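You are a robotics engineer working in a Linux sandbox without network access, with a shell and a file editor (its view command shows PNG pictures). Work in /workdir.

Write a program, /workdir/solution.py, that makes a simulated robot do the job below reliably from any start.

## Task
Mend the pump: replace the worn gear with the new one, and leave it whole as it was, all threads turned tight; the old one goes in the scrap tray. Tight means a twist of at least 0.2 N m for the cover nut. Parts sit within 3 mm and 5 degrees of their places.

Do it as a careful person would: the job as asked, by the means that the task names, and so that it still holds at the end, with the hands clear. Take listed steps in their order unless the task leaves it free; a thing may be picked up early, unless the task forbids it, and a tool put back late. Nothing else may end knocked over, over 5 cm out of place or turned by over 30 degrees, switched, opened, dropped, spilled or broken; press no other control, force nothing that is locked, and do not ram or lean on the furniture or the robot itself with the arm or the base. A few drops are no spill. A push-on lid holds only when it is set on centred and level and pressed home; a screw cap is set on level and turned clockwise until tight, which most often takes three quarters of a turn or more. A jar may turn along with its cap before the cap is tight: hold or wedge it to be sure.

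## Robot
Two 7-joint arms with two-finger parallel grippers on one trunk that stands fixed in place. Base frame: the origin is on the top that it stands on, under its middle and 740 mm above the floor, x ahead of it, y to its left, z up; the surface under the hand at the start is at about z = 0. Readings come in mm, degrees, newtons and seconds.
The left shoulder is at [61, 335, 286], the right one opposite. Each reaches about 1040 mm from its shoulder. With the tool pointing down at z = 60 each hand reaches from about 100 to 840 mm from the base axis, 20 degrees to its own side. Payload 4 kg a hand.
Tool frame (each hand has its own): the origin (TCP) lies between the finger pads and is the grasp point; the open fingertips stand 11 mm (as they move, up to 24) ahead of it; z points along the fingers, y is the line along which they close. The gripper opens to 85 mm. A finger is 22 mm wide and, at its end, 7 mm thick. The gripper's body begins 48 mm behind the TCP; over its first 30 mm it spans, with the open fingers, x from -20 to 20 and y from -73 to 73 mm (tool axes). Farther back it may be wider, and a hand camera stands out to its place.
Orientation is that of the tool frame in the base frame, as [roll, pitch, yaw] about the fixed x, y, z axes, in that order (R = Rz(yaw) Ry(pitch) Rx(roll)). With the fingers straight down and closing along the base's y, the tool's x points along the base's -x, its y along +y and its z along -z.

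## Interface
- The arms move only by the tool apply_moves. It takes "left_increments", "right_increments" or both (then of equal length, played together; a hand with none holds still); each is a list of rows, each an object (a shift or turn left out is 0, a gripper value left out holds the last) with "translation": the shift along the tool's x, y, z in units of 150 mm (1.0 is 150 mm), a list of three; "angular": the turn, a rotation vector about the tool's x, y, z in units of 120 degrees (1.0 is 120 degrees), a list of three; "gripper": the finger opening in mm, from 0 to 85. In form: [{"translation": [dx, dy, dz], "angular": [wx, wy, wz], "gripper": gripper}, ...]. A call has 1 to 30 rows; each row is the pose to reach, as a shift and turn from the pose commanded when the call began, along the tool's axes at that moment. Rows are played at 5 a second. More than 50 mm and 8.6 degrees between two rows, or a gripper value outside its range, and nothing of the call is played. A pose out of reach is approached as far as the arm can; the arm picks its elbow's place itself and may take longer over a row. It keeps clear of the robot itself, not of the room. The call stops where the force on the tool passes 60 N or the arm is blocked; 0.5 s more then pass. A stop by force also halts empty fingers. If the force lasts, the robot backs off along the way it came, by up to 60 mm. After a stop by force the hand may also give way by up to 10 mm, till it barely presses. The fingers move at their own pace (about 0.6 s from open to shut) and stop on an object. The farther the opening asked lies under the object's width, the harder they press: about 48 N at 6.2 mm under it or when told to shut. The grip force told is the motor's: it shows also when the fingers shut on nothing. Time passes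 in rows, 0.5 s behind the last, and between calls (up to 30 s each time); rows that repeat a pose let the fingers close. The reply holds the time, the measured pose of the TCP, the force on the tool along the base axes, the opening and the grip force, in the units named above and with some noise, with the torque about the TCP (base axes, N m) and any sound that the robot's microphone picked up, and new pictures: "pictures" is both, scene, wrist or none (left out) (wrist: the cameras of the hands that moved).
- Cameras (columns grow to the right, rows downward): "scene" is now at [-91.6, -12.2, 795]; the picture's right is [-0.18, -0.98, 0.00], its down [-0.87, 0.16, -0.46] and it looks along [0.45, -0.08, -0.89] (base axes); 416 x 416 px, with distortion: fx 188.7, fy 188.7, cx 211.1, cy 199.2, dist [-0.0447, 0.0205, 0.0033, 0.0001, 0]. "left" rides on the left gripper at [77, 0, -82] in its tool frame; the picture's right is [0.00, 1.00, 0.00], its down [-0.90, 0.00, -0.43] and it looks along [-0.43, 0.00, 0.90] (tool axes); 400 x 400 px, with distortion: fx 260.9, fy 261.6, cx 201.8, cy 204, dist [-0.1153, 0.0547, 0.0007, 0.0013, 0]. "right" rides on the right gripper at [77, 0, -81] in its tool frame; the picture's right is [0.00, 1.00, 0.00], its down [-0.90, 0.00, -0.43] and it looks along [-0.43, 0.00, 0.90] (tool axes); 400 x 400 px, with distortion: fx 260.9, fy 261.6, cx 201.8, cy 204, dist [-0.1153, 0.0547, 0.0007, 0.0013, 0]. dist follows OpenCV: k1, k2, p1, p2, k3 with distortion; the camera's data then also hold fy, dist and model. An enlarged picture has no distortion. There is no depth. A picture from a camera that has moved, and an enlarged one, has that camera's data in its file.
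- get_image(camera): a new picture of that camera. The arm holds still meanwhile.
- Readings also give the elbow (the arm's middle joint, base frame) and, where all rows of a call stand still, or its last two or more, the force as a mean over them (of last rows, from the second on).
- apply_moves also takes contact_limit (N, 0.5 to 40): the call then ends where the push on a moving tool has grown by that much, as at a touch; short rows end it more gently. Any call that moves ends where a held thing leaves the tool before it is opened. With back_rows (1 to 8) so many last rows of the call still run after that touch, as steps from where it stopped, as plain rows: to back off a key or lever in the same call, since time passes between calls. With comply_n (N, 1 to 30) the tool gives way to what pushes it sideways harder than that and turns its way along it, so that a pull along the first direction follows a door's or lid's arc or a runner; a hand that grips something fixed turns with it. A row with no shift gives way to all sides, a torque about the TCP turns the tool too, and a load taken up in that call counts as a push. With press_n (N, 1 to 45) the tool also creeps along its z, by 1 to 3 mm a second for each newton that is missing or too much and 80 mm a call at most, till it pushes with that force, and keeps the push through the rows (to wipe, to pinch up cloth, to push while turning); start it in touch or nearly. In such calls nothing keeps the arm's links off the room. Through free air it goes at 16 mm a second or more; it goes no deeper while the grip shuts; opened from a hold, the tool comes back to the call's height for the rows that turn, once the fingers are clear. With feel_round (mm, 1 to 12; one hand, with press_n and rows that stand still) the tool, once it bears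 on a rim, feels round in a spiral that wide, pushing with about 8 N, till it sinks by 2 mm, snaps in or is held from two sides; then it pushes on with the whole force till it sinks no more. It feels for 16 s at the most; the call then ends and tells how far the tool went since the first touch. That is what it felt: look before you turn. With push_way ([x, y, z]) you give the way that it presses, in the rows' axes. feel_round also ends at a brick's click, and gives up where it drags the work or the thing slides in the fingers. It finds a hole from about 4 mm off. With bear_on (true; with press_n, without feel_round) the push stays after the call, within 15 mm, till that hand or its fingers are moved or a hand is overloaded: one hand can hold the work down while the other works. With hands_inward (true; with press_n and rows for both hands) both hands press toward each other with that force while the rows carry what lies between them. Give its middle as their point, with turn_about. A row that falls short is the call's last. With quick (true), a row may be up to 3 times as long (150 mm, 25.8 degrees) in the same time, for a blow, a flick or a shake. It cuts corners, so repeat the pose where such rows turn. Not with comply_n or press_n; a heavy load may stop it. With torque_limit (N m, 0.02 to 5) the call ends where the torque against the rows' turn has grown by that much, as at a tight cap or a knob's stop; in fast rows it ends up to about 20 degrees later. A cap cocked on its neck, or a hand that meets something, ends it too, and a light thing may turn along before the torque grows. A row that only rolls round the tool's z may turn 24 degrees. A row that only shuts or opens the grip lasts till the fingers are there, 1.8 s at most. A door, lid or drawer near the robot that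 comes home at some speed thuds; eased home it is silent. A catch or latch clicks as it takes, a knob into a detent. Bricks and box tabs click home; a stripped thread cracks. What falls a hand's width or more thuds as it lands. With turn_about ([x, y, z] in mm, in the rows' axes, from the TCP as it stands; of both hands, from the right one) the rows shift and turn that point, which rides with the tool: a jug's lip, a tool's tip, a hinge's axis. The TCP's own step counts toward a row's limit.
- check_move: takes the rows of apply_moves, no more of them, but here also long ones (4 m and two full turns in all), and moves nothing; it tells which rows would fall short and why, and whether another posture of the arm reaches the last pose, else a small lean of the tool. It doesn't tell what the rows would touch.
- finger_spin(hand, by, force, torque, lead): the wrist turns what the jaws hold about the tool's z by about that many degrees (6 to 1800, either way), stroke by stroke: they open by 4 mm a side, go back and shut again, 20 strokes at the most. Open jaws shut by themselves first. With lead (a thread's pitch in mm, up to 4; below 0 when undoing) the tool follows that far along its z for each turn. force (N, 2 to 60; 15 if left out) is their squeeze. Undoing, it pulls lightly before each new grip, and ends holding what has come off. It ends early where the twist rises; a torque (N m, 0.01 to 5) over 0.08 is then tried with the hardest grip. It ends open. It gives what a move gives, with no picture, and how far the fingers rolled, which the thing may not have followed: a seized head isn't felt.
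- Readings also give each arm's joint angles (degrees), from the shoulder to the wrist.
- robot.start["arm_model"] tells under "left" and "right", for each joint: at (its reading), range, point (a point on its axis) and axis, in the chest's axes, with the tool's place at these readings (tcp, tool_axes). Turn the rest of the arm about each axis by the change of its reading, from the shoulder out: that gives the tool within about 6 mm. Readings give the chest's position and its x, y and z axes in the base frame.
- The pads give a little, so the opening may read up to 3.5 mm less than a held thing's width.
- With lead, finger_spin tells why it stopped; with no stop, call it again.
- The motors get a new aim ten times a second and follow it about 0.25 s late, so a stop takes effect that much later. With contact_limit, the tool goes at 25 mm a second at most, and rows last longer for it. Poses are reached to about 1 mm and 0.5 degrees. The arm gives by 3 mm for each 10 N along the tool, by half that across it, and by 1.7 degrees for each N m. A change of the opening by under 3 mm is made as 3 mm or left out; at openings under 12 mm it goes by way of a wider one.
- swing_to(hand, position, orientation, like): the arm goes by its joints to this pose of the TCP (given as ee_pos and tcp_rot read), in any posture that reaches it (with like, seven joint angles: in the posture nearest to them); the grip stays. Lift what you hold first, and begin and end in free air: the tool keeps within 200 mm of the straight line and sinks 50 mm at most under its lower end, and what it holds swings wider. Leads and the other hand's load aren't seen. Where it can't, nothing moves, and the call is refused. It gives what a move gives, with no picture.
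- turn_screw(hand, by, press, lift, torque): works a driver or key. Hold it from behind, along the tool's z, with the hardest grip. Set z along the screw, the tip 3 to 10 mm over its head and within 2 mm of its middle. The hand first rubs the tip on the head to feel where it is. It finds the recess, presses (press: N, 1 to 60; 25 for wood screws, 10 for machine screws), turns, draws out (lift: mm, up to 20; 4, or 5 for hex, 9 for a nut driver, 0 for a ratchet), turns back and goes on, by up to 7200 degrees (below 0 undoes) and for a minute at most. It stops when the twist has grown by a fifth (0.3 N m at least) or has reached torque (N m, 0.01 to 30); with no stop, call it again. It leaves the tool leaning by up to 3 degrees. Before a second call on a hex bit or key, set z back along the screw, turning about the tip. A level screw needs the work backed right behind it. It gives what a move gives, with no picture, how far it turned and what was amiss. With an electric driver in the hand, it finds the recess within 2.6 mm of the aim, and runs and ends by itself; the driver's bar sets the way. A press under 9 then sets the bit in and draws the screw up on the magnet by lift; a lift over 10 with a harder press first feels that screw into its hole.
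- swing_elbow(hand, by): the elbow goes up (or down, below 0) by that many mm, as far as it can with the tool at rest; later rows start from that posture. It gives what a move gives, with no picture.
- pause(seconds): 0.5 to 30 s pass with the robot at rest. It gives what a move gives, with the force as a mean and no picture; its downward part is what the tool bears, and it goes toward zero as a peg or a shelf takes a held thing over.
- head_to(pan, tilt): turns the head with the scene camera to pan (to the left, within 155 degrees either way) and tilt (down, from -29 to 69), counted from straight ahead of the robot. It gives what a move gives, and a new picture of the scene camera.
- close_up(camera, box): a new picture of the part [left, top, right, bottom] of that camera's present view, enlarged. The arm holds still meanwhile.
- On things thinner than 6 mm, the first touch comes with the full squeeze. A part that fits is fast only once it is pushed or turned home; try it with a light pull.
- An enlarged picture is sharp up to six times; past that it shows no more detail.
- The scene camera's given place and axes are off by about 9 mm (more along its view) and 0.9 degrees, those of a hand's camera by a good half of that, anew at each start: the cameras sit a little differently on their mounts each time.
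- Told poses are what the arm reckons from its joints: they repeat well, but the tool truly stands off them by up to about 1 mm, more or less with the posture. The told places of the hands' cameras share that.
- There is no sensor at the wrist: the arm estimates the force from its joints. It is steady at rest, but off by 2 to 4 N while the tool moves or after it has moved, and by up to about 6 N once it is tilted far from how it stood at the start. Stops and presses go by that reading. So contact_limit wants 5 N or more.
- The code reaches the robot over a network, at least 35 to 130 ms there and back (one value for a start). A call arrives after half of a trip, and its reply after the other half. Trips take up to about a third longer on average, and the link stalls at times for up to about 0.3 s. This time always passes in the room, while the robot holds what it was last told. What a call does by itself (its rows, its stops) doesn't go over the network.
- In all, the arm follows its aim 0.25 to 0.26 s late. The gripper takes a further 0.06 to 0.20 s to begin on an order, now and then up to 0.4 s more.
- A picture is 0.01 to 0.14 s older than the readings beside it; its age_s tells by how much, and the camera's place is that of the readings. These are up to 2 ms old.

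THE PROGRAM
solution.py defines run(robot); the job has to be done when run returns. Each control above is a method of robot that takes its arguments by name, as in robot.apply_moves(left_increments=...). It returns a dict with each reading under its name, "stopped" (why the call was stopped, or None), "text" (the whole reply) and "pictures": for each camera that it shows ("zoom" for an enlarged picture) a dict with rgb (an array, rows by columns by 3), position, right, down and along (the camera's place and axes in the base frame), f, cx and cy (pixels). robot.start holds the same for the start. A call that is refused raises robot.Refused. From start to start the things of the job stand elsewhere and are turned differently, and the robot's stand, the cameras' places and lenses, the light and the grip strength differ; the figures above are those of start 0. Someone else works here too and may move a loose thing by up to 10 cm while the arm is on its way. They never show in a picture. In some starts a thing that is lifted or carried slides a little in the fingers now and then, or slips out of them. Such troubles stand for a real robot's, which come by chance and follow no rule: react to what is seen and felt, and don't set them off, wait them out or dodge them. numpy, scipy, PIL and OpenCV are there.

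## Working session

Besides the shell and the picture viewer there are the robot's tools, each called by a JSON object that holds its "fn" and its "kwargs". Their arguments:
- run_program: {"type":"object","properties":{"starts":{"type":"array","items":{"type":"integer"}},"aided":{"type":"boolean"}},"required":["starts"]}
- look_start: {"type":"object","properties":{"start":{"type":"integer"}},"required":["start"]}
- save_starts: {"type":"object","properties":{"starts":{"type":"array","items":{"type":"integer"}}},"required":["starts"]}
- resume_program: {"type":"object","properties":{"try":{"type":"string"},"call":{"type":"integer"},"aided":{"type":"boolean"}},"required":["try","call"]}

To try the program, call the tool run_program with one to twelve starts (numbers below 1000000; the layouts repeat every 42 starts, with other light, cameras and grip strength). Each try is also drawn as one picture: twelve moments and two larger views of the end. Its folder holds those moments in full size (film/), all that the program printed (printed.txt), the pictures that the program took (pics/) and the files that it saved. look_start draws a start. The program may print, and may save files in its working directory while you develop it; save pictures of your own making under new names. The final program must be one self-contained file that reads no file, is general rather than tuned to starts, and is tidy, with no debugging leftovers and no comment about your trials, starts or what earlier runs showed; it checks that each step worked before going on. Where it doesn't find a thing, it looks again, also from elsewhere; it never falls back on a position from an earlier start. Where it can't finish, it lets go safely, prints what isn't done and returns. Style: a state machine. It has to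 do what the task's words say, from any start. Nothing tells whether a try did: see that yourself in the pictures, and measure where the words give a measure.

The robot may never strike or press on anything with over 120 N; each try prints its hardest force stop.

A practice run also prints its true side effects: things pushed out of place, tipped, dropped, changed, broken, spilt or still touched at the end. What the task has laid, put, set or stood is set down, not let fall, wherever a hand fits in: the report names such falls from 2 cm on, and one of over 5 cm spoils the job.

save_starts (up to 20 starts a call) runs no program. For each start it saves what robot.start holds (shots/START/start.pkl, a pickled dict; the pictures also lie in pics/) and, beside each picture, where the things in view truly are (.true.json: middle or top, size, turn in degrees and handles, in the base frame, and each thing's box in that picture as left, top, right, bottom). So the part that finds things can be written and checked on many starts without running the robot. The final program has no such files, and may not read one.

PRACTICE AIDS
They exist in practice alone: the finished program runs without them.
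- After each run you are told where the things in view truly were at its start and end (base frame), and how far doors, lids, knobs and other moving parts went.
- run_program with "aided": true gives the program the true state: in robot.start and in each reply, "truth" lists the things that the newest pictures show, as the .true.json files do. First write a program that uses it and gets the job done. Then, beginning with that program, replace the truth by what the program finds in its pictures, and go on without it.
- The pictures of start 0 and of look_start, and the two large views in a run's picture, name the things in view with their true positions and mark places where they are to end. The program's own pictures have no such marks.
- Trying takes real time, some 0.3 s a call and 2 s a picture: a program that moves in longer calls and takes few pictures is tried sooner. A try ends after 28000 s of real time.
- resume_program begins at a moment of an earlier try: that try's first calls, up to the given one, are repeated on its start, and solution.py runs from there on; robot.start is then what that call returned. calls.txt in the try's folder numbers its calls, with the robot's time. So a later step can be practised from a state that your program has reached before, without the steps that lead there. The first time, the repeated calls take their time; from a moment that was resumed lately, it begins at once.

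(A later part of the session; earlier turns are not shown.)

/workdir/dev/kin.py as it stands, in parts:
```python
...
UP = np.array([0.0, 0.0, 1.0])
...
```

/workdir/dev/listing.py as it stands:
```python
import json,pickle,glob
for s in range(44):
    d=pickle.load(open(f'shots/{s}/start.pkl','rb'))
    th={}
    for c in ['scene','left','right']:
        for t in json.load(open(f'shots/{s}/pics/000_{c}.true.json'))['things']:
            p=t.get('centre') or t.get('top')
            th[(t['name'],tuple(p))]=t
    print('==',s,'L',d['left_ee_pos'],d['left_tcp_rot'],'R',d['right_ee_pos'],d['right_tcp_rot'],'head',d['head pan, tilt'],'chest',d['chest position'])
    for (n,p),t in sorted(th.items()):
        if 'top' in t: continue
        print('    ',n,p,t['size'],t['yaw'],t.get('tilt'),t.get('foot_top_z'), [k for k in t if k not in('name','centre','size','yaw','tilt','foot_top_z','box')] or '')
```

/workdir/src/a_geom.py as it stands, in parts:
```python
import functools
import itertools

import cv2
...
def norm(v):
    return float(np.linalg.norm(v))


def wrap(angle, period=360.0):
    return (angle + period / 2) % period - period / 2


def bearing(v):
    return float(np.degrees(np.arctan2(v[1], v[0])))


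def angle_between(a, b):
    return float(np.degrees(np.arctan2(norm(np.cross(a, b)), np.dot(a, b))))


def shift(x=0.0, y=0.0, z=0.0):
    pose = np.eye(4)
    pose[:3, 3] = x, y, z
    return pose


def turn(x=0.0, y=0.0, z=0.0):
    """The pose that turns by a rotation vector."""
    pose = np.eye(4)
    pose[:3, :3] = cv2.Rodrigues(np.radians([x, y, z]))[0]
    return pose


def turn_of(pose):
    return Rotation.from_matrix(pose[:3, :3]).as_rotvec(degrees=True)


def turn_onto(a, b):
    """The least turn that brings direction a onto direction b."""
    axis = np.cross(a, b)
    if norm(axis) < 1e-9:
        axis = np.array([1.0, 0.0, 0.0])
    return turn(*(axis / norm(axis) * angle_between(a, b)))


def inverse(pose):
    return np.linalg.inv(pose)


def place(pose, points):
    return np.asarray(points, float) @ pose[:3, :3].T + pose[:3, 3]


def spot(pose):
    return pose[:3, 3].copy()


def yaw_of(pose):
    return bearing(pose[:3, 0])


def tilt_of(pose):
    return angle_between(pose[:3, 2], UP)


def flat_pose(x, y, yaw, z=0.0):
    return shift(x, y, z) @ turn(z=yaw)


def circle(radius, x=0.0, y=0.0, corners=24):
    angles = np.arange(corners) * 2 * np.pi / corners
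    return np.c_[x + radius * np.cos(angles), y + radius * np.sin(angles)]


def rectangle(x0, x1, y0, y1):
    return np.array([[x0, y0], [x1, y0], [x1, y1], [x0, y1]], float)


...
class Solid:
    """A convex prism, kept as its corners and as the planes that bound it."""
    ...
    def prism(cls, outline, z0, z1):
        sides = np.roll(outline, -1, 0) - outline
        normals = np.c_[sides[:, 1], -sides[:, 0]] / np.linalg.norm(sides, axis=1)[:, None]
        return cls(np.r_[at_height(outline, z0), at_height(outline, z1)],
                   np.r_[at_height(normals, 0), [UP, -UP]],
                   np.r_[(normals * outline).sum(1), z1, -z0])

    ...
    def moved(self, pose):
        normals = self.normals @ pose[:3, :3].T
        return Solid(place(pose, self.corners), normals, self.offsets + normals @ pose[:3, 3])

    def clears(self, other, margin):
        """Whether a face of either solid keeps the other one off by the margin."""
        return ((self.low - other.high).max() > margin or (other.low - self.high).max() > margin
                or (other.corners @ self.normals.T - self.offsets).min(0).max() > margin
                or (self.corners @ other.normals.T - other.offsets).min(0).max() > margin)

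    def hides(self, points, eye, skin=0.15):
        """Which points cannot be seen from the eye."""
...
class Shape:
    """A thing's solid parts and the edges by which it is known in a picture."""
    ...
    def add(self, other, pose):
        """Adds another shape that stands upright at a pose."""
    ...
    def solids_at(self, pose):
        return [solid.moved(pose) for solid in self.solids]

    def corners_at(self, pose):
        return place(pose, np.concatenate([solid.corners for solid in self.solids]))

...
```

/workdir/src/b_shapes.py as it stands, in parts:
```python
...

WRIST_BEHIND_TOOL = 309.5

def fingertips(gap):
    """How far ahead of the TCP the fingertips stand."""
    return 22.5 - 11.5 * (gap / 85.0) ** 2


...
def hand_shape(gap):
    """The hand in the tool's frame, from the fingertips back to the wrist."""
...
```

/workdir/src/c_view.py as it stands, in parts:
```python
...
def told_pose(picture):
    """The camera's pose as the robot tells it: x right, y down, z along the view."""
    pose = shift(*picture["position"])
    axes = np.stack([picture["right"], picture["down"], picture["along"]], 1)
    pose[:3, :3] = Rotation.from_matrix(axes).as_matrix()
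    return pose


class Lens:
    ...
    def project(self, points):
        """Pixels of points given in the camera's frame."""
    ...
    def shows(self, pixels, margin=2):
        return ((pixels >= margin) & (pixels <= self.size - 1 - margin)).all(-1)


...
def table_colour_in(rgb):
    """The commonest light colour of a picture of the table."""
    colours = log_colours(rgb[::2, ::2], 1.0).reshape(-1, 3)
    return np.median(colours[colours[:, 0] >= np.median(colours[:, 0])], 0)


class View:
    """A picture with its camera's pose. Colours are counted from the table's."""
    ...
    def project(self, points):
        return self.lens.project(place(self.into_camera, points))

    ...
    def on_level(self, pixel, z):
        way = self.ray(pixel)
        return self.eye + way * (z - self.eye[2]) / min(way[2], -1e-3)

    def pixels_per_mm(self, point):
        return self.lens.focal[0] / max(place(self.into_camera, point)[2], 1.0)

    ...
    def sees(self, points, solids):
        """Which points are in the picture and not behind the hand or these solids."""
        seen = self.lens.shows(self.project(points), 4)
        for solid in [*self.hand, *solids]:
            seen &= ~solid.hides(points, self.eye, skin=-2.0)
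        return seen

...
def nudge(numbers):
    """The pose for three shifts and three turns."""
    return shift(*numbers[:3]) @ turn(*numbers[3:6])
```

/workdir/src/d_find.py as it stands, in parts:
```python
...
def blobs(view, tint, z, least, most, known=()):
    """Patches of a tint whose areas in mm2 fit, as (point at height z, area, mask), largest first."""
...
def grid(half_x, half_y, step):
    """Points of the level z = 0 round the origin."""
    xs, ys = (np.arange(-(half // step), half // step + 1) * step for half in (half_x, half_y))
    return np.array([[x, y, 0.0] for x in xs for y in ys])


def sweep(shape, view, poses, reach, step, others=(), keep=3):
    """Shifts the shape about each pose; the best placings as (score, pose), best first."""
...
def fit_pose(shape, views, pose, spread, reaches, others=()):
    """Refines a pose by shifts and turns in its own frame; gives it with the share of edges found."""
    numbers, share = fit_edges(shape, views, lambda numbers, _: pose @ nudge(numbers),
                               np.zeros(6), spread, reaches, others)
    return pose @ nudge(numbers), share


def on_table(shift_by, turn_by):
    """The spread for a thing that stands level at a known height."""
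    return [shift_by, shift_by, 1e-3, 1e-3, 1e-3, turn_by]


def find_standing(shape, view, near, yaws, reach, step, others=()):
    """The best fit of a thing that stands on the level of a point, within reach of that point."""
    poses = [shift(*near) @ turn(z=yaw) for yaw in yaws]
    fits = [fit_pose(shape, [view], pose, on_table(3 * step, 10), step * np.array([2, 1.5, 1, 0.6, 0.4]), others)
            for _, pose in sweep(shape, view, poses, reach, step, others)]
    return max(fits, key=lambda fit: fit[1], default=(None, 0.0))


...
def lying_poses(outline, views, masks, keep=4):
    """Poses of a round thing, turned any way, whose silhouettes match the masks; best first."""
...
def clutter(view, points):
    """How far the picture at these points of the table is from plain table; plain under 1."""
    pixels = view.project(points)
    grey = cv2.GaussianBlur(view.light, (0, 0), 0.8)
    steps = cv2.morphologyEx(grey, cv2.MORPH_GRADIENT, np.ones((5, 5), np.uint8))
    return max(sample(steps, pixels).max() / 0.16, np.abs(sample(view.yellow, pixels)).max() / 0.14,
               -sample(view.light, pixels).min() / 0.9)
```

```bash
cd /workdir && cat > src/e_arm.py <<'E'


# ---------------------------------------------------------------------------
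# The robot
# ---------------------------------------------------------------------------

FINGERS_DOWN = turn(x=180)
UPPER_ARM, FOREARM = 421.0, 314.0
WRIST_SPAN = (252.0, 722.0)
MOST_TWIST, MOST_WRIST_BEND = 160.0, 110.0
ROW_STEP, ROW_TURN, ROW_ROLL, MOST_ROWS = 36.0, 7.5, 23.5, 30
TRAVEL_HEIGHTS = (0.0, 160.0, 220.0, 300.0, 390.0)


class Setback(Exception):
    """A step did not come out as it should."""


class Link:
    """Passes calls to the robot and keeps its newest readings."""

    def __init__(self, robot):
        self.robot, self.start, self.readings = robot, robot.start, dict(robot.start)

    def call(self, name, **arguments):
        try:
            reply = getattr(self.robot, name)(**arguments)
        except self.robot.Refused as refusal:
            raise Setback(f"{name} was refused: {refusal}") from refusal
        self.readings.update(reply)
        return reply


def between(start, goal, share):
    pose = start @ turn(*(share * turn_of(inverse(start) @ goal)))
    pose[:3, 3] += share * (spot(goal) - spot(start))
    return pose


def rows_between(start, goal, step=ROW_STEP):
    return max(norm(spot(goal) - spot(start)) / step, norm(turn_of(inverse(start) @ goal)) / ROW_TURN)


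def line(start, goal, step=ROW_STEP):
    count = int(np.ceil(rows_between(start, goal, step) - 1e-6))
    return [between(start, goal, (k + 1) / count) for k in range(count)]


def raised(pose, height):
    return shift(z=max(0.0, height - pose[2, 3])) @ pose


def lean_of(pose):
    return 180.0 - tilt_of(pose)


class Arm:
    """One arm: where it can go, how it gets there, and what it holds."""

    def __init__(self, link, side):
        self.link, self.side = link, side
        self.outward = 1.0 if side == "left" else -1.0
        self.shoulder = np.add(link.start["arm_model"][side]["point"][1], link.start["chest position"])
        self.aim = self.pose
        self.held, self.hold, self.held_width = None, np.eye(4), 0.0

    def reading(self, name):
        return self.link.readings[f"{self.side}_{name}"]

    @property
    def pose(self):
        pose = shift(*self.reading("ee_pos"))
        pose[:3, :3] = Rotation.from_euler("xyz", self.reading("tcp_rot"), degrees=True).as_matrix()
        return pose

    @property
    def gap(self):
        return float(self.reading("finger_gap"))

    def polar(self, pose):
        """The wrist's radius and azimuth, the TCP's height, the hand's twist and its two leans."""
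        out = place(pose, [0, 0, -WRIST_BEHIND_TOOL]) - self.shoulder
        seen_along = turn(z=-bearing(out)) @ pose
        lean = turn_onto(-UP, seen_along[:3, 2])
        twist = yaw_of(inverse(lean) @ seen_along)
        return np.array([norm(out[:2]), bearing(out), pose[2, 3], twist, *turn_of(lean)[:2]])

    def from_polar(self, radius, azimuth, height, twist, lean_x=0.0, lean_y=0.0):
        pose = (shift(*self.shoulder) @ turn(z=azimuth) @ shift(radius) @ turn(lean_x, lean_y)
                @ turn(z=twist) @ FINGERS_DOWN @ shift(z=WRIST_BEHIND_TOOL))
        pose[2, 3] = height
        return pose

    def twist(self):
        """The present twist, counted the way that the last joint is wound."""
        wound = -self.outward * self.reading("joint angles")[6]
        return wound + wrap(self.polar(self.aim)[3] - wound)

    def in_reach(self, pose):
        out = place(pose, [0, 0, -WRIST_BEHIND_TOOL]) - self.shoulder
        span = norm(out)
        if not WRIST_SPAN[0] < span < WRIST_SPAN[1]:
            return False
        droop = np.degrees(np.arccos((span ** 2 + FOREARM ** 2 - UPPER_ARM ** 2) / (2 * span * FOREARM)))
        forearm = (turn(z=bearing(out)) @ turn(y=angle_between(out, UP) + droop))[:3, 2]
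        return angle_between(forearm, pose[:3, 2]) < MOST_WRIST_BEND and abs(self.polar(pose)[3]) < MOST_TWIST

    def effort(self, pose):
        """A measure of how long the way to a pose is and how awkward the pose."""
        radius, _, _, twist, _, _ = self.polar(pose)
        stretch = max(0.0, 290 - radius, radius - 660)
        return (0.1 * norm(spot(pose) - spot(self.aim)) + 0.2 * abs(twist - self.twist())
                + 0.5 * max(0.0, abs(twist) - 110) + 0.3 * stretch + lean_of(pose))

    def is_clear(self, pose, gap, obstacles, margin, load=()):
        solids = [solid.moved(pose) for solid in [*hand_shape(round(gap)).solids, *load]]
        return all(solid.low[2] > margin and all(solid.clears(other, margin) for other in obstacles)
                   for solid in solids)

    def arc(self, start, goal):
        """Poses from start to goal that go round the shoulder."""
        first, last = self.polar(start), self.polar(goal)
        first[3] = self.twist()

        def poses(count):
            return [self.from_polar(*values) for values in np.linspace(first, last, count + 1)]

        rough = poses(8)
        return poses(int(np.ceil(8 * max(map(rows_between, rough, rough[1:])) + 1e-6)))[1:]

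    def route(self, goal, gap, obstacles):
        """The lowest clear way to the goal, or None."""
        load = self.held.kind.body.solids_at(self.hold) if self.held else ()
        gap = self.gap if self.held else max(gap, self.gap)
        for height in TRAVEL_HEIGHTS:
            start, end = raised(self.aim, height), raised(goal, height)
            poses = self.arc(start, end) + line(end, goal)
            if all(self.is_clear(pose, gap, obstacles, 8.0, load) for pose in poses[::-1]):
                return line(self.aim, start) + poses
        return None

    def rows(self, poses, gap=None):
        steps = [inverse(self.aim) @ pose for pose in poses]
        extra = {} if gap is None else {"gripper": float(gap)}
        return {f"{self.side}_increments": [{"translation": (spot(step) / 150).tolist(),
                                             "angular": (turn_of(step) / 120).tolist(), **extra}
                                            for step in steps]}

    def can_follow(self, poses):
        few = poses[::-int(np.ceil(len(poses) / MOST_ROWS))][::-1]
        return f"{self.side} hand would fall short" not in self.link.call("check_move", **self.rows(few))

    def play(self, poses, gap=None, **limits):
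        """Plays poses as rows; tells why they were cut short, or None."""
        for first in range(0, len(poses), MOST_ROWS):
            some = poses[first:first + MOST_ROWS]
            reply = self.link.call("apply_moves", **self.rows(some, gap), **limits)
            why = reply["stopped"] or ("out of reach" if "out of reach" in reply["text"] else None)
            self.aim = self.pose if why or "press_n" in limits else some[-1]
            self.mind_load(why)
            if why:
                return why
        return None

    def mind_load(self, why):
        part = self.held
        if part:
            part.pose = self.pose @ self.hold
            if self.gap < self.held_width - 5 or "left the tool" in (why or ""):
                self.held, part.sure = None, False
                raise Setback(f"the {part.kind.name} left the fingers")

    def travel(self, poses, gap=None):
        """Moves through free air."""
        why = self.play(poses or [self.aim], gap)
        if why:
            raise Setback(f"the {self.side} arm fell short: {why}")
        far_off = norm(spot(self.pose) - spot(self.aim)) > 3
        self.aim = between(self.aim, self.pose, 1.0 if far_off else 0.3)

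    def slide(self, goal, gap=None):
        self.travel(line(self.aim, goal), gap)

    def feel_to(self, goal, force):
        """Goes straight toward the goal till it touches; tells how far it stayed short."""
        start = self.aim
        way = spot(goal) - spot(start)
        why = self.play(line(start, goal, 6.0), contact_limit=force)
        share = (spot(self.pose) - spot(start)) @ way / max(way @ way, 1e-6)
        if why and "row's line" in why:
            self.aim = between(start, goal, share)
        return (1 - share) * norm(way)

    def roll(self, angle, rise=0.0, gap=None, **limits):
        """Turns the hand about its own axis, anticlockwise from above, while it rises."""
        count = max(1, int(np.ceil(abs(angle) / ROW_ROLL)))
        return self.play([self.aim @ shift(z=-rise * k / count) @ turn(z=-angle * k / count)
                          for k in range(1, count + 1)], gap, **limits)

    def set_gap(self, gap):
        self.play([self.aim], gap)

    def grip(self, width):
        self.set_gap(0)
        if not width - 4.5 < self.gap < width + 3:
            raise Setback(f"the fingers shut at {self.gap:.0f} mm, not at {width:.0f} mm")

    def take_hold(self, part, width):
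        self.grip(width)
        self.held, self.hold, self.held_width = part, inverse(self.pose) @ part.pose, width

    def let_go(self, gap):
        self.held = None
        self.set_gap(gap)


class Camera:
    """The scene camera, or the one on an arm's hand."""

    def __init__(self, link, arm=None):
        self.link, self.arm = link, arm
        self.name = arm.side if arm else "scene"
        self.correction, self.colours = np.eye(4), []
        if arm:
            self.mount = inverse(arm.pose) @ told_pose(link.start["pictures"][arm.side])
            self.calibrated = False

    def view_of(self, picture):
        told, fingers = told_pose(picture), []
        if self.arm:
            told[:3, 3] = place(self.arm.pose, spot(self.mount))
            fingers = hand_shape(round(self.arm.gap)).solids_at(self.arm.pose)[:FINGER_SOLIDS]
        return View(picture, told, self.correction, np.median(self.colours, 0), fingers)

    def shoot(self):
        picture = self.link.call("get_image", camera=self.name)["pictures"][self.name]
        self.colours.append(table_colour_in(picture["rgb"]))
        return self.view_of(picture)

    def close_up(self, view, point, radius):
        """An enlarged picture round a point of the present view."""
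        size = view.lens.size.min()
        half = int(np.clip(radius * view.pixels_per_mm(point), size / 12, size / 2))
        left, top = np.clip(view.project(point) - half, 0, size - 2 * half).astype(int).tolist()
        reply = self.link.call("close_up", camera=self.name, box=[left, top, left + 2 * half, top + 2 * half])
        return self.view_of(reply["pictures"]["zoom"])
E
sed -i 's/^WRIST_BEHIND_TOOL = 309.5/WRIST_BEHIND_TOOL, FINGER_SOLIDS = 309.5, 6/' src/b_shapes.py
python3 - <<'E'
import pickle,numpy as np
d=pickle.load(open('/workdir/shots/0/start.pkl','rb')); print(d['arm_model']['left']['point'],d['arm_model']['right']['point'],d['chest position'])
for s in range(44):
    d=pickle.load(open(f'/workdir/shots/{s}/start.pkl','rb'))
    print(s,np.round(d['left_joint angles']).astype(int),np.round(d['right_joint angles']).astype(int),d['chest position'],np.round(d['arm_model']['left']['point'][1]),end=' | ' if s%1 else '\n') if s%4==1 else 0
E
python3 dev/listing.py | grep -E "^==|new gear|pump cover" | awk '/^==/{printf "\n%s:",$2} /new gear/{printf " g%s%s t%s y%s",$3,$4,$10,$9} /pump cover/{printf " P%s%s",$3,$4}' | tr -d '(' | sed 's/\.0//g' | paste - - - | cut -c1-170
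```

```text
[[60.0, 330.0, -128.3], [61.4, 335.2, 0.0], [111.6, 328.4, 204.3], [162.8, 309.6, 407.6], [340.4, 394.5, 339.0], [429.5, 440.3, 304.6], [429.5, 440.3, 137.1]] [[60.0, -330.0, -128.3], [63.6, -334.0, 0.0], [110.5, -300.9, 202.5], [148.8, -258.3, 405.1], [296.7, -112.8, 383.6], [373.9, -41.2, 372.6], [373.6, -41.0, 205.2]] [-0.0, -0.1, 285.8]
1 [ 25  24 -16  65   6  92 141] [-34  34 -71  90  32  79 140] [0.0, 0.0, 285.8] [ 62. 335.   0.]
5 [  2  25 -41  83  16  78 136] [-44  39 -86  92  39  86 136] [-0.0, -0.0, 285.8] [ 60. 335.   0.]
9 [ 20  22 -20  68   7  91 142] [  38   29   67   88  -27   80 -148] [0.1, -0.1, 285.8] [ 62. 335.   0.]
13 [ 36  28  -4  56   2  96 140] [   9   26   49   79  -20   83 -141] [0.1, -0.0, 285.8] [ 63. 334.   0.]
17 [-38  26 -68  86  24  84 149] [ -4  19 -42  81  12  85 143] [-0.1, 0.0, 285.9] [ 57. 334.   0.]
21 [ -3  16 -36  88  10  79 147] [ -6  19 -44  85  13  81 142] [-0.1, -0.0, 285.8] [ 60. 335.   0.]
25 [  28   20   62   98  -19   73 -141] [ 50  21   4  71  -1  88 134] [0.1, 0.1, 285.7] [ 62. 335.   0.]
29 [ 45  33   6  50  -3  97 140] [ -16   28   29   76  -14   79 -135] [-0.0, 0.0, 285.7] [ 64. 334.   0.]
33 [  32   23   65   78  -21   92 -150] [ 28  12 -14  81   3  87 138] [0.1, 0.1, 285.7] [ 63. 334.   0.]
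37 [  28   11   50   91   -9   82 -157] [ 46  21   0  85   0  74 134] [0.1, -0.1, 285.9] [ 62. 335.   0.]
41 [ -18   29   28   74  -13   80 -135] [ 45  21  -1  85   0  74 134] [-0.1, -0.2, 285.9] [ 58. 335.   0.]
	0: g189,233, t0 y177 P213,90,	1: g207,-137, t123 y61 P510,-87,
2: g281,280, t0 y129 P213,90,	3: g311,238, t0 y-165 P213,90,	4: g267,284, t0 y-166 P213,-10,
5: g96,-200, t0 y-29 P510,-87,	6: g325,248, t0 y121 P213,90,	7: g248,-206, t0 y-67 P510,-87,
8: g176,221, t0 y30 P213,90,	9: g338,-258, t0 y179 P510,-87,	10: g82,230, t0 y-52 P213,-110,
11: g193,404, t0 y-118 P213,-10,	12: g115,159, t0 y58 P263,140,	13: g212,148, t0 y-104 P213,-60,
14: g244,324, t0 y156 P263,90,	15: g185,362, t0 y163 P263,140,	16: g212,255, t0 y-129 P213,90,
17: g86,191, t0 y75 P213,40,	18: g125,58, t0 y-60 P213,40,	19: g234,-189, t0 y-165 P510,-87,
20: g184,139, t0 y-109 P213,-10,	21: g325,342, t0 y-24 P213,-10,	22: g61,223, t0 y-68 P213,-110,
23: g213,-205, t0 y-73 P510,-87,	24: g237,387, t0 y-59 P213,-10,	25: g96,185, t0 y-136 P263,140,
26: P213,-10,	27: g228,204, t0 y104 P213,-60,	28: g303,211, t0 y-105 P213,40,
29: g34,209, t0 y43 P213,-210,	30: g118,126, t0 y108 P213,-110,	31: g240,241, t0 y-104 P263,90,
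32: g148,72, t0 y-103 P263,140,	33: g119,116, t0 y9 P263,90,	34: g280,-45, t0 y-138 P510,-87,
35: g176,265, t0 y98 P213,90,	36: g124,186, t0 y-92 P263,140,	37: g103,188, t0 y-81 P263,140,
38: g219,-238, t0 y-58 P510,-87,	39: g77,-212, t0 y-35 P510,-87,	40: g177,319, t0 y-95 P213,90,
41: g203,281, t123 y155 P263,140,	42: g189,233, t0 y177 P213,90,	43: g207,-137, t123 y61 P510,-87,
```

```bash
cd /workdir && python3 - <<'E'
p='src/e_arm.py'; s=open(p).read()
s=s.replace('''        self.shoulder = np.add(link.start["arm_model"][side]["point"][1], link.start["chest position"])
''','''        first, second = link.start["arm_model"][side]["point"][:2]
        self.shoulder = np.add([*first[:2], second[2]], link.start["chest position"])
''')
open(p,'w').write(s)
p='src/a_geom.py'; s=open(p).read()
s=s.replace('import functools\nimport itertools\n','import enum\nimport functools\nimport itertools\nfrom dataclasses import dataclass\nfrom typing import Callable, Optional\n')
open(p,'w').write(s)
E
cat > src/f_parts.py <<'E'


# ---------------------------------------------------------------------------
# The loose things and the ways to grasp them
# ---------------------------------------------------------------------------

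@dataclass(frozen=True)
class Grip:
    """A place to hold a thing: its height on the thing's axis, its width, the opening to come with."""
    height: float
    width: float
    opening: float


@dataclass(frozen=True)
class Kind:
    name: str
    shape: Shape
    body: Shape                         # a simpler solid, for silhouettes and clearances
    tint: Optional[Callable]
    radius: float
    symmetry: float                     # it looks the same after a turn by this angle
    straight: Optional[Grip] = None     # from above its top; the height is the TCP's
    waist: Optional[Grip] = None        # across its widest place, from any side
    rests: tuple = (0,)                 # the tilts at which it stays on the table
    room: tuple = (45, 45)              # half the table that it wants when set aside


def gear_kind(name, tint):
    return Kind(name, GEAR, TOOTHLESS_GEAR, tint, 26, TOOTH_ANGLE, Grip(51, 12, 30), Grip(18.7, 35, 58),
                (0, 43, 90, 123), (50, 50))


NEW_GEAR, WORN_GEAR = gear_kind("new gear", brass), gear_kind("worn gear", rust)
DRIVE_GEAR = gear_kind("drive gear", None)
COVER_NUT = Kind("cover nut", NUT, NUT, brass, 20, 15, Grip(30, 26.5, 44), Grip(21.7, 26.5, 50), (0, 71, 90))
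PUMP_COVER = Kind("cover", COVER, COVER, None, 66, 180, Grip(33.5, 28, 50), room=(76, 52))
SCRAP_TRAY = Kind("scrap tray", TRAY, TRAY, scarlet, 88, 180)


class Part:
    """A loose thing: where it was last known to be, and whether that is still to be trusted."""

    def __init__(self, kind):
        self.kind, self.pose, self.sure = kind, None, False

    def seen_at(self, pose):
        self.pose, self.sure = pose, True

    @property
    def middle(self):
        return self.kind.body.corners_at(self.pose).mean(0)


@dataclass
class Move:
    """The hand goes through the air to hover, and from there straight to touch."""
    cost: float
    arm: Arm
    hover: np.ndarray
    touch: np.ndarray
    gap: float
    grip: Optional[Grip] = None


HOVER, MOST_LEAN = 80.0, 55.0


def grasp(arm, tool, grip, cost=0.0):
    return Move(cost + arm.effort(tool), arm, tool @ shift(z=-HOVER), tool, grip.opening, grip)


def straight_grasps(arm, part, heading=None):
    """Grasps along the thing's axis; with a heading, the nearer to it or its opposite the better."""
    kind = part.kind
    if tilt_of(part.pose) > 50:
        return []
    first = TOOTH_ANGLE / 2 if kind.symmetry == TOOTH_ANGLE else 0.0
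    tools = [part.pose @ shift(z=kind.straight.height) @ turn(z=spin) @ FINGERS_DOWN
             for spin in np.arange(first, 360, kind.symmetry)]
    return [grasp(arm, tool, kind.straight, 0 if heading is None else 3 * abs(wrap(yaw_of(tool) - heading, 180)))
            for tool in tools]


def tool_for_tilt(hold, tilt):
    """The tool's turn, as upright as can be, that gives a held thing this tilt."""
    axis = (FINGERS_DOWN @ hold)[:3, 2]
    wanted = (turn(z=bearing(axis)) @ turn(y=tilt))[:3, 2]
    return turn_onto(axis, wanted) @ FINGERS_DOWN


def standing_on(level, kind, pose):
    """The pose moved up or down till the thing's lowest corner is on the level."""
    return shift(z=level - kind.body.corners_at(pose)[:, 2].min()) @ pose


def rests_in_reach(kind, hold, width):
    """The tilts at which a held thing can be set down with the hand off the table, as (tilt, tool)."""
    for tilt in kind.rests:
        tool = standing_on(0, kind, tool_for_tilt(hold, tilt) @ hold) @ inverse(hold)
        if lean_of(tool) <= MOST_LEAN and hand_shape(round(width)).corners_at(tool)[:, 2].min() > 1.5:
            yield tilt, tool


def waist_grasps(arm, part, to_right=True):
    """Grasps across the thing from any side; the more upright it can then be set, the better."""
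    kind, grip, axis = part.kind, part.kind.waist, part.pose[:3, 2]
    if grip is None:
        return []
    waist, moves = place(part.pose, [0, 0, grip.height]), []
    side = bearing(axis) if tilt_of(part.pose) > 10 else yaw_of(part.pose)
    for way, lean in [(0, 0), *itertools.product(np.arange(0, 360, 18), (12, 20, 28, 36, 44, 52))]:
        along = -(turn(z=side + way) @ turn(y=lean))[:3, 2]
        across = np.cross(along, axis)
        if norm(across) < 0.15 or abs(across[2]) > 0.35 * norm(across):
            continue
        for closing in (across / norm(across), -across / norm(across)):
            facing = shift(*waist)
            facing[:3, :3] = np.c_[np.cross(closing, along), closing, along]
            for depth, aside in itertools.product((10, 6, 2), (0, 7, -7)):
                tool = facing @ shift(aside, 0, depth - fingertips(grip.width))
                if hand_shape(round(grip.width)).corners_at(tool)[:, 2].min() < 1.5 or not arm.in_reach(tool):
                    continue
                rest = next(rests_in_reach(kind, inverse(tool) @ part.pose, grip.width), None)
                if rest:
                    righting = 2 * rest[0] + lean_of(rest[1]) if to_right else 0
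                    moves.append(grasp(arm, tool, grip, righting + 4 * (10 - depth) + 2 * abs(aside)))
    return moves
E
cat > src/g_cell.py <<'E'


# ---------------------------------------------------------------------------
# The bench: what is known of it, and the skills of looking, taking and putting
# ---------------------------------------------------------------------------

REST_RADIUS, REST_HEIGHT, ELBOW_ROOM = 300.0, 400.0, 260.0
COARSE_REACHES, FINE_REACHES = (6, 4, 3, 2, 1.3, 0.9, 0.6), (3, 2, 1.3, 0.9, 0.6)
GOOD_FIT, TOUCH, PUSH = 0.55, 7.0, 12.0


def distance_to_segment(point, a, b):
    point, a, b = point[:2], a[:2], b[:2]
    return norm(a + (b - a) * np.clip((point - a) @ (b - a) / ((b - a) @ (b - a)), 0, 1) - point)


class Bench:
    def __init__(self, robot):
        self.link = Link(robot)
        self.arms = [Arm(self.link, "left"), Arm(self.link, "right")]
        self.scene = Camera(self.link)
        self.cameras = {arm: Camera(self.link, arm) for arm in self.arms}
        self.worker, self.pump, self.leaflet = self.arms[1], None, None
        self.nuts = [Part(COVER_NUT), Part(COVER_NUT)]
        self.cover, self.tray = Part(PUMP_COVER), Part(SCRAP_TRAY)
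        self.new_gear, self.worn_gear, self.drive_gear = Part(NEW_GEAR), Part(WORN_GEAR), Part(DRIVE_GEAR)
        self.parts = [*self.nuts, self.cover, self.tray, self.new_gear, self.worn_gear, self.drive_gear]
        self.posts = [Solid.prism(circle(48, *arm.shoulder[:2], 8), 0, 340) for arm in self.arms]
        self.posts.append(Solid.prism(circle(45, corners=8), 0, 400))

    # What stands where

    def other(self, arm):
        return self.arms[1 - self.arms.index(arm)]

    def holder(self, part):
        return next((arm for arm in self.arms if arm.held is part), None)

    def part_solids(self, *without):
        return [solid for part in self.parts if part.pose is not None and part not in without
                for solid in part.kind.body.solids_at(part.pose)]

    def leaflet_solids(self):
        if self.leaflet is None:
            return []
        return [solid for ahead in (0, -30) for solid in LEAFLET.solids_at(self.leaflet @ shift(y=ahead))]

    def solids(self, *without):
        pump = [] if self.pump is None else PUMP.solids_at(self.pump)
        return pump + self.posts + self.leaflet_solids() + self.part_solids(*without)

    def obstacles(self, *without):
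        return self.solids(*without, *(arm.held for arm in self.arms))

    # Moving

    def rise(self, arm, height):
        top = raised(arm.aim, height)
        arm.travel([pose for pose in line(arm.aim, top) if arm.can_follow([pose])])

    def rest(self, arm, clear=lambda pose: True):
        """Puts the hand high before its shoulder, swung outward only as far as it must be."""
        poses = [arm.from_polar(REST_RADIUS, arm.outward * azimuth, REST_HEIGHT, np.clip(arm.twist(), -90, 90))
                 for azimuth in range(-10, 91, 10)]
        goal = next((pose for pose in poses if clear(pose)), poses[-1])
        route = arm.route(goal, arm.gap, self.obstacles())
        arm.travel(route or line(arm.aim, raised(arm.aim, REST_HEIGHT)) + arm.arc(raised(arm.aim, REST_HEIGHT), goal))

    def make_room(self, arm, target):
        """Takes the other hand out of this arm's way to a pose."""
        ends = [spot(target), place(target, [0, 0, -WRIST_BEHIND_TOOL])]

        def clear(pose):
            return pose[2, 3] > REST_HEIGHT - 30 and all(
                distance_to_segment(spot(pose), arm.shoulder, end) > ELBOW_ROOM for end in ends)

        if not clear(self.other(arm).aim):
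            self.rest(self.other(arm), clear)

    def begin(self, moves, *touched):
        """Goes to the hover pose of the cheapest move that can be made, and gives it; or None."""
        around, beside, refusals = self.obstacles(), self.obstacles(*touched), 0
        for move in sorted(moves, key=lambda move: move.cost):
            arm, last_leg = move.arm, line(move.hover, move.touch, 12.0)
            if not (arm.in_reach(move.hover) and arm.in_reach(move.touch)
                    and all(arm.is_clear(pose, move.gap, beside, 1.0) for pose in last_leg[::-1])
                    and arm.is_clear(move.hover, move.gap, around, 8.0)):
                continue
            route = arm.route(move.hover, move.gap, around)
            if route is None:
                continue
            self.make_room(arm, move.touch)
            if arm.can_follow(route + [move.hover, move.touch]):
                arm.travel(route, None if arm.held else move.gap)
                return move
            refusals += 1
            if refusals > 30:
                break
        return None

    def back_off(self, arm, distance=HOVER):
        arm.slide(arm.aim @ shift(z=-distance))

    # Looking

    def look_moves(self, arm, point, radius, distance, unlike=(), twists=range(-150, 151, 30)):
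        """Poses from which the hand's camera has a ball round the point in view."""
        mount, room = self.cameras[arm].mount, float(np.clip(0.66 - radius / distance, 0.05, 0.42))
        azimuth, hiding = bearing(point - arm.shoulder), self.posts + self.leaflet_solids()
        hiding += [] if self.pump is None or self.over_pump(point) else PUMP.solids_at(self.pump)
        rays = [(0, -room), (room, -0.8 * room), (-room, -0.8 * room)] + [(0, 0.0)] * (radius < 50 and not arm.held)
        moves = []
        for twist, lean, (x, y) in itertools.product(twists, (0, 15, -15, 30, -30, -45), rays):
            facing = turn(z=azimuth) @ turn(y=lean) @ turn(z=twist) @ FINGERS_DOWN
            ray = (facing @ mount)[:3, :3] @ [x, y, 1] / norm([x, y, 1])
            eye, slant = point - distance * ray, angle_between(-ray, UP)
            if (slant < 55 and all(angle_between(ray, point - view.eye) > 30 for view in unlike)
                    and not any(solid.hides(point[None], eye, skin=-8.0)[0] for solid in hiding)):
                tool = shift(*(eye - place(facing, spot(mount)))) @ facing
                cost = arm.effort(tool) + 0.6 * slant + 60 * (arm is not self.worker)
                moves.append(Move(cost, arm, tool, tool, 85))
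        return moves

    def look_at(self, point, radius, unlike=(), arms=None):
        """Brings a hand's camera over a point; gives the camera and its view."""
        arms = arms or [arm for arm in self.arms if not self.other(arm).held]
        for distance in (170 + 1.1 * radius, 260 + 1.1 * radius):
            move = self.begin([move for arm in arms for move in self.look_moves(arm, point, radius, distance, unlike)])
            if move:
                camera = self.cameras[move.arm]
                if not camera.calibrated:
                    self.calibrate(move.arm)
                    return self.look_at(point, radius, unlike, [move.arm])
                return camera, camera.shoot()
        raise Setback("no hand can look at the place")

    def over_pump(self, point):
        x, y, _ = place(inverse(self.pump), point)
        return PLATE[0, 0] - 12 < x < PLATE[2, 0] + 12 and PLATE[0, 1] - 12 < y < PLATE[2, 1] + 12

    def calibrate(self, arm):
        """Finds how the hand's camera sits on its mount, and the pump's pose, from views all round it."""
        camera, middle = self.cameras[arm], place(self.pump, [0, -10, 25])
        camera.calibrated, views, poses = True, [], []
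        shape, on_pump = Shape(1).add(PUMP, np.eye(4)), [part for part in self.parts if self.is_seated(part)]
        for part in on_pump:
            shape.add(part.kind.shape, inverse(self.pump) @ part.pose)
        sense = -1 if arm.twist() > 0 else 1
        for twist, distance in ((-120, 270), (0, 230), (120, 270)):
            twists = sense * twist + np.array([0, -25, 25])
            if not self.begin(self.look_moves(arm, middle, 105, distance, views[-1:], twists)
                              + self.look_moves(arm, middle, 105, distance + 70, views[-1:], twists)):
                continue
            view = camera.close_up(camera.shoot(), middle, 135)
            yaws = yaw_of(self.pump) + np.arange(-6, 7, 2)
            pose, _ = find_standing(shape, view, spot(self.pump), yaws, 42, 3)
            if pose is not None:
                pose, share = fit_pose(shape, [view], pose, [3, 3, 5, 1, 1, 1], COARSE_REACHES)
                if share > GOOD_FIT:
                    views.append(view)
                    poses.append(pose)
        if len(views) < 2:
            camera.calibrated = arm is not self.worker
            raise Setback("the pump is not to be seen well from two sides")
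        numbers = mounting(shape, views, poses)
        camera.correction = nudge(numbers[:6])
        if arm is self.worker:
            self.move_pump(flat_pose(*numbers[6:]))

    def move_pump(self, pose):
        """Takes a better pose for the pump, and for the parts that sit on it."""
        for part in self.parts:
            if self.is_seated(part):
                part.pose = pose @ inverse(self.pump) @ part.pose
        self.pump = pose

    def is_seated(self, part):
        return (part.sure and not self.holder(part) and self.over_pump(part.middle)
                and part.pose[2, 3] > 20 and tilt_of(part.pose) < 5)

    def refit_pump(self, view):
        pose, share = fit_pose(PUMP, [view], self.pump, on_table(2, 1), FINE_REACHES, self.part_solids())
        if share > GOOD_FIT:
            self.move_pump(pose)

    def best_fit(self, part, views, seeds, spread, reaches):
        """The best pose refined from the seeds, with its merit from 0 to 1."""
        kind, others = part.kind, self.solids(part)
        spins = (0, 12, -12) if kind.symmetry == TOOTH_ANGLE else (0,)
        fits = [fit_pose(kind.shape, views, seed @ turn(z=spin), spread, reaches, others)
                for seed in seeds for spin in spins]
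        return max(((pose, share * coloured(kind, views, pose, others)) for pose, share in fits),
                   key=lambda fit: fit[1], default=(None, 0.0))

    def check(self, arm, part):
        """Looks whether a thing is where it is thought to be, and corrects its pose."""
        camera = self.cameras[arm]
        view = camera.shoot()
        if self.over_pump(part.middle):
            self.refit_pump(view)
        view = camera.close_up(view, part.middle, 1.35 * part.kind.radius)
        pose, merit = self.best_fit(part, [view], [part.pose], [3, 3, 0.5, 1, 1, 6], COARSE_REACHES[1:])
        part.sure = merit > GOOD_FIT
        if part.sure:
            part.pose = pose
        return part.sure

    def check_hold(self, arm):
        """Measures how the held thing sits in the fingers."""
        camera, part = self.cameras[arm], arm.held
        view = camera.shoot()
        self.refit_pump(view)
        view = camera.close_up(view, part.middle, part.kind.radius + 12)
        pose, merit = self.best_fit(part, [view], [part.pose], [1.5, 1.5, 1, 2, 2, 4], FINE_REACHES)
        if merit < GOOD_FIT + 0.15:
            slid = [arm.pose @ shift(x, 0, z) @ turn(y=pitch) @ arm.hold
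                    for x, z, pitch in itertools.product((-4, 0, 4), (0, 5, 10), (-8, 0, 8))]
            pose, merit = max((pose, merit), self.best_fit(part, [view], slid, [3, 3, 3, 5, 5, 6], FINE_REACHES),
                              key=lambda fit: fit[1])
        if merit < GOOD_FIT - 0.1:
            raise Setback(f"the {part.kind.name} is not seen well in the fingers")
        part.pose, arm.hold = pose, inverse(arm.pose) @ pose

    # Finding

    def scene_views(self):
        """Enlarged pictures of the bench, with the head turned this way and that."""
        for pan in (0, 50, -50):
            self.link.call("head_to", pan=pan, tilt=62)
            view = self.scene.shoot()
            for point in ([230, 190, 0], [230, -190, 0], [620, -190, 0], [620, 190, 0], [200, -520, 0], [200, 520, 0]):
                point = np.array(point, float)
                if view.lens.shows(view.project(point)):
                    yield self.scene.close_up(view, point, 300)

    def search_views(self, part):
        """Views in which a thing may be, the likeliest first."""
        def hand_view(point, radius):
            try:
                yield self.look_at(np.array([*point[:2], 15.0]), radius)[1]
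            except Setback:
                return

        if part.pose is not None:
            yield from hand_view(part.middle, 70)
        for arm in self.arms:
            self.rest(arm)
        yield from itertools.islice(self.scene_views(), 6)
        for point in (spot(self.pump), *(arm.shoulder * [1, k, 0] + [x, 0, 0] for arm in self.arms
                                         for x, k in ((110, 0.55), (200, 1.0), (420, 0.5)))):
            yield from hand_view(point, 170)
        yield from self.scene_views()

    def sightings(self, part, view):
        """Points at which the thing seems to be in a view."""
        kind = part.kind
        if kind is PUMP_COVER:
            middle = view.on_level(view.lens.size * [0.5, 0.4], 0)
            reach = min(0.5 * view.lens.size[0] / view.pixels_per_mm(middle), 260)
            poses = [flat_pose(*middle[:2], yaw) for yaw in range(0, 180, 6)]
            found = sweep(COVER, view, poses, reach, max(4.0, reach / 40))
            points = [spot(pose) + 10 * UP for score, pose in found if score > 0.2 and not self.over_pump(spot(pose))]
            return points + [place(self.pump, [0, 0, 60])] * bool(view.sees(spot(self.pump)[None], [])[0])
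        return [point for point, _, _ in self.blobs_of(part, view)]

    def blobs_of(self, part, view):
        least, most = (1500, 40000) if part.kind is SCRAP_TRAY else (130, 3200)
        alike = [solid for other in self.parts if other is not part and other.sure and other.kind.tint is part.kind.tint
                 for solid in other.kind.body.solids_at(other.pose)]
        printed = [] if self.leaflet is None else LEAFLET.solids_at(self.leaflet)
        return blobs(view, part.kind.tint, 15, least, most, alike + printed)

    def measure(self, part, point):
        """Finds a thing's pose near a point from two sides; tells whether it is there."""
        kind, views, masks = part.kind, [], []
        for _ in range(2):
            camera, view = self.look_at(point, kind.radius + 25, views)
            aim = point
            if kind.tint:
                aim = min(self.sightings(part, view), default=None,
                          key=lambda seen: norm(view.project(seen) - view.project(point)))
                if aim is None:
                    return False
            views.append(camera.close_up(view, aim, 1.4 * kind.radius + 10))
            if kind.waist:
                near = min(self.blobs_of(part, views[-1]), key=lambda blob: norm(blob[0] - aim), default=None)
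                if near is None:
                    return False
                masks.append(near[2])
            point = aim
        spread = [4, 4, 3, 10, 10, 10]
        if kind.waist:
            seeds = lying_poses(kind.body, views, masks)
        else:
            levels = (0, HOUSING_TOP, STUD_TOP - 6) if kind is PUMP_COVER and self.over_pump(point) else (0,)
            seeds = [pose for z in levels for _, pose in sweep(
                kind.shape, views[0], [flat_pose(*point[:2], yaw, z) for yaw in range(0, 180, 4)], 45, 3)]
            spread = spread if len(levels) > 1 else on_table(5, 5)
        pose, merit = self.best_fit(part, views, seeds, spread, COARSE_REACHES)
        if merit < GOOD_FIT:
            return False
        if tilt_of(pose) < 6 and abs(pose[2, 3]) < 3:
            pose = self.best_fit(part, views, [flat_pose(*pose[:2, 3], yaw_of(pose))], on_table(2, 4), FINE_REACHES)[0]
        part.seen_at(pose)
        return True

    def locate(self, part):
        """Makes sure where a thing is, searching wider and wider."""
        if part.sure:
            return
        tried, expected = [], spot(self.pump) if part.pose is None else part.middle
        for view in self.search_views(part):
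            for point in sorted(self.sightings(part, view), key=lambda point: norm(point - expected))[:3]:
                if sum(norm(point - other) < 30 for other in tried) < 2:
                    tried.append(point)
                    try:
                        if self.measure(part, point):
                            return
                    except Setback:
                        continue
        raise Setback(f"the {part.kind.name} is not to be found")

    def free_spot(self, part, arms):
        """A bare place on the table near the pump that these arms can reach from above."""
        x, y = part.kind.room
        room, obstacles = Solid.prism(rectangle(-x, x, -y, y), 0, 100), self.obstacles(part)

        def cost(pose):
            radii = [norm((spot(pose) - arm.shoulder)[:2]) for arm in arms]
            return (norm(spot(pose) - spot(self.pump)) + 0.5 * norm(spot(pose) - part.middle)
                    + sum(2 * max(0.0, 320 - radius, radius - 600) for radius in radii))

        def usable(pose):
            hands = [pose @ shift(z=35) @ turn(z=yaw) @ FINGERS_DOWN for yaw in (0, 180)]
            return all(room.moved(pose).clears(other, 0) for other in obstacles) and all(
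                any(arm.in_reach(hand) and arm.is_clear(hand, 60, obstacles, 8.0) for hand in hands) for arm in arms)

        spots = filter(usable, sorted((self.pump @ shift(*point) for point in grid(330, 330, 15)), key=cost))
        spots, corners = list(itertools.islice(spots, 150)), grid(x, y, 4)
        for _ in range(8):
            if not spots:
                break
            _, view = self.look_at(spot(spots[0]), np.hypot(x, y) + 10)
            solids = self.solids()
            for k, pose in enumerate(list(spots)):
                points = place(pose, corners)
                seen = view.sees(points, solids)
                if seen.mean() > (0.6 if k == 0 else 0.9):
                    if clutter(view, points[seen]) < 1:
                        return pose
                elif k > 0:
                    continue
                spots = [other for other in spots if other is not pose]
        raise Setback(f"there is no free place for the {part.kind.name}")

    # Taking and putting

    def take(self, part, moves):
        """Takes a thing by the best of these grasps and lifts it; gives the arm, or None if none will do."""
        move = self.begin(moves, part)
        if move is None:
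            return None
        arm, before = move.arm, part.pose
        if not self.cameras[arm].calibrated:
            self.calibrate(arm)
            return self.take(part, moves)
        if not self.check(arm, part):
            raise Setback(f"the {part.kind.name} is no longer where it was")
        waist = [0, 0, move.grip.height]
        touch = shift(*(place(part.pose, waist) - place(before, waist))) @ move.touch
        part.sure = False
        arm.slide(touch @ shift(z=-45))
        if arm.feel_to(touch, PUSH) > 3.5:
            raise Setback(f"the fingers met something on the way to the {part.kind.name}")
        arm.take_hold(part, move.grip.width)
        self.lift(arm)
        return arm

    def lift(self, arm):
        """Draws the held thing up, gently for as long as it may still be caught."""
        seated = self.over_pump(arm.held.middle)
        if seated and arm.feel_to(shift(z=32) @ arm.aim, 25) > 4:
            raise Setback(f"the {arm.held.kind.name} does not come off")
        arm.slide(shift(z=max(5.0, (102 if seated else 55) - arm.held.pose[2, 3])) @ arm.aim)

    def put(self, arm, tools, level, opening):
        """Sets the held thing down by the best of these tool poses; tells whether one would do."""
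        part, moves = arm.held, []
        for cost, tool in tools:
            touch = standing_on(level, part.kind, tool @ arm.hold) @ inverse(arm.hold)
            moves.append(Move(cost + arm.effort(touch), arm, shift(z=55) @ touch, touch, opening))
        move = self.begin(moves)
        return move

    def lower(self, move):
        """Lowers the held thing till it bears, lets go and backs off."""
        arm, part, below = move.arm, move.arm.held, shift(z=-8) @ move.touch
        arm.slide(shift(z=25) @ move.touch)
        if arm.feel_to(below, TOUCH) > 12 and arm.feel_to(below, PUSH) > 24:
            raise Setback(f"the {part.kind.name} met something on its way down")
        arm.let_go(move.gap)
        part.pose, part.sure = shift(z=move.touch[2, 3] - arm.pose[2, 3]) @ part.pose, False
        self.back_off(arm)

    def set_aside(self, part, arms=None):
        """Brings a thing to a free place that these arms reach, as upright as one grasp can make it."""
        kind, arm = part.kind, self.holder(part)
        arms = arms or [self.worker]
        if arm is None:
            self.locate(part)
            for taker in (self.worker, self.other(self.worker)):
                pass
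        return None
E
```

```text
(no output)
```

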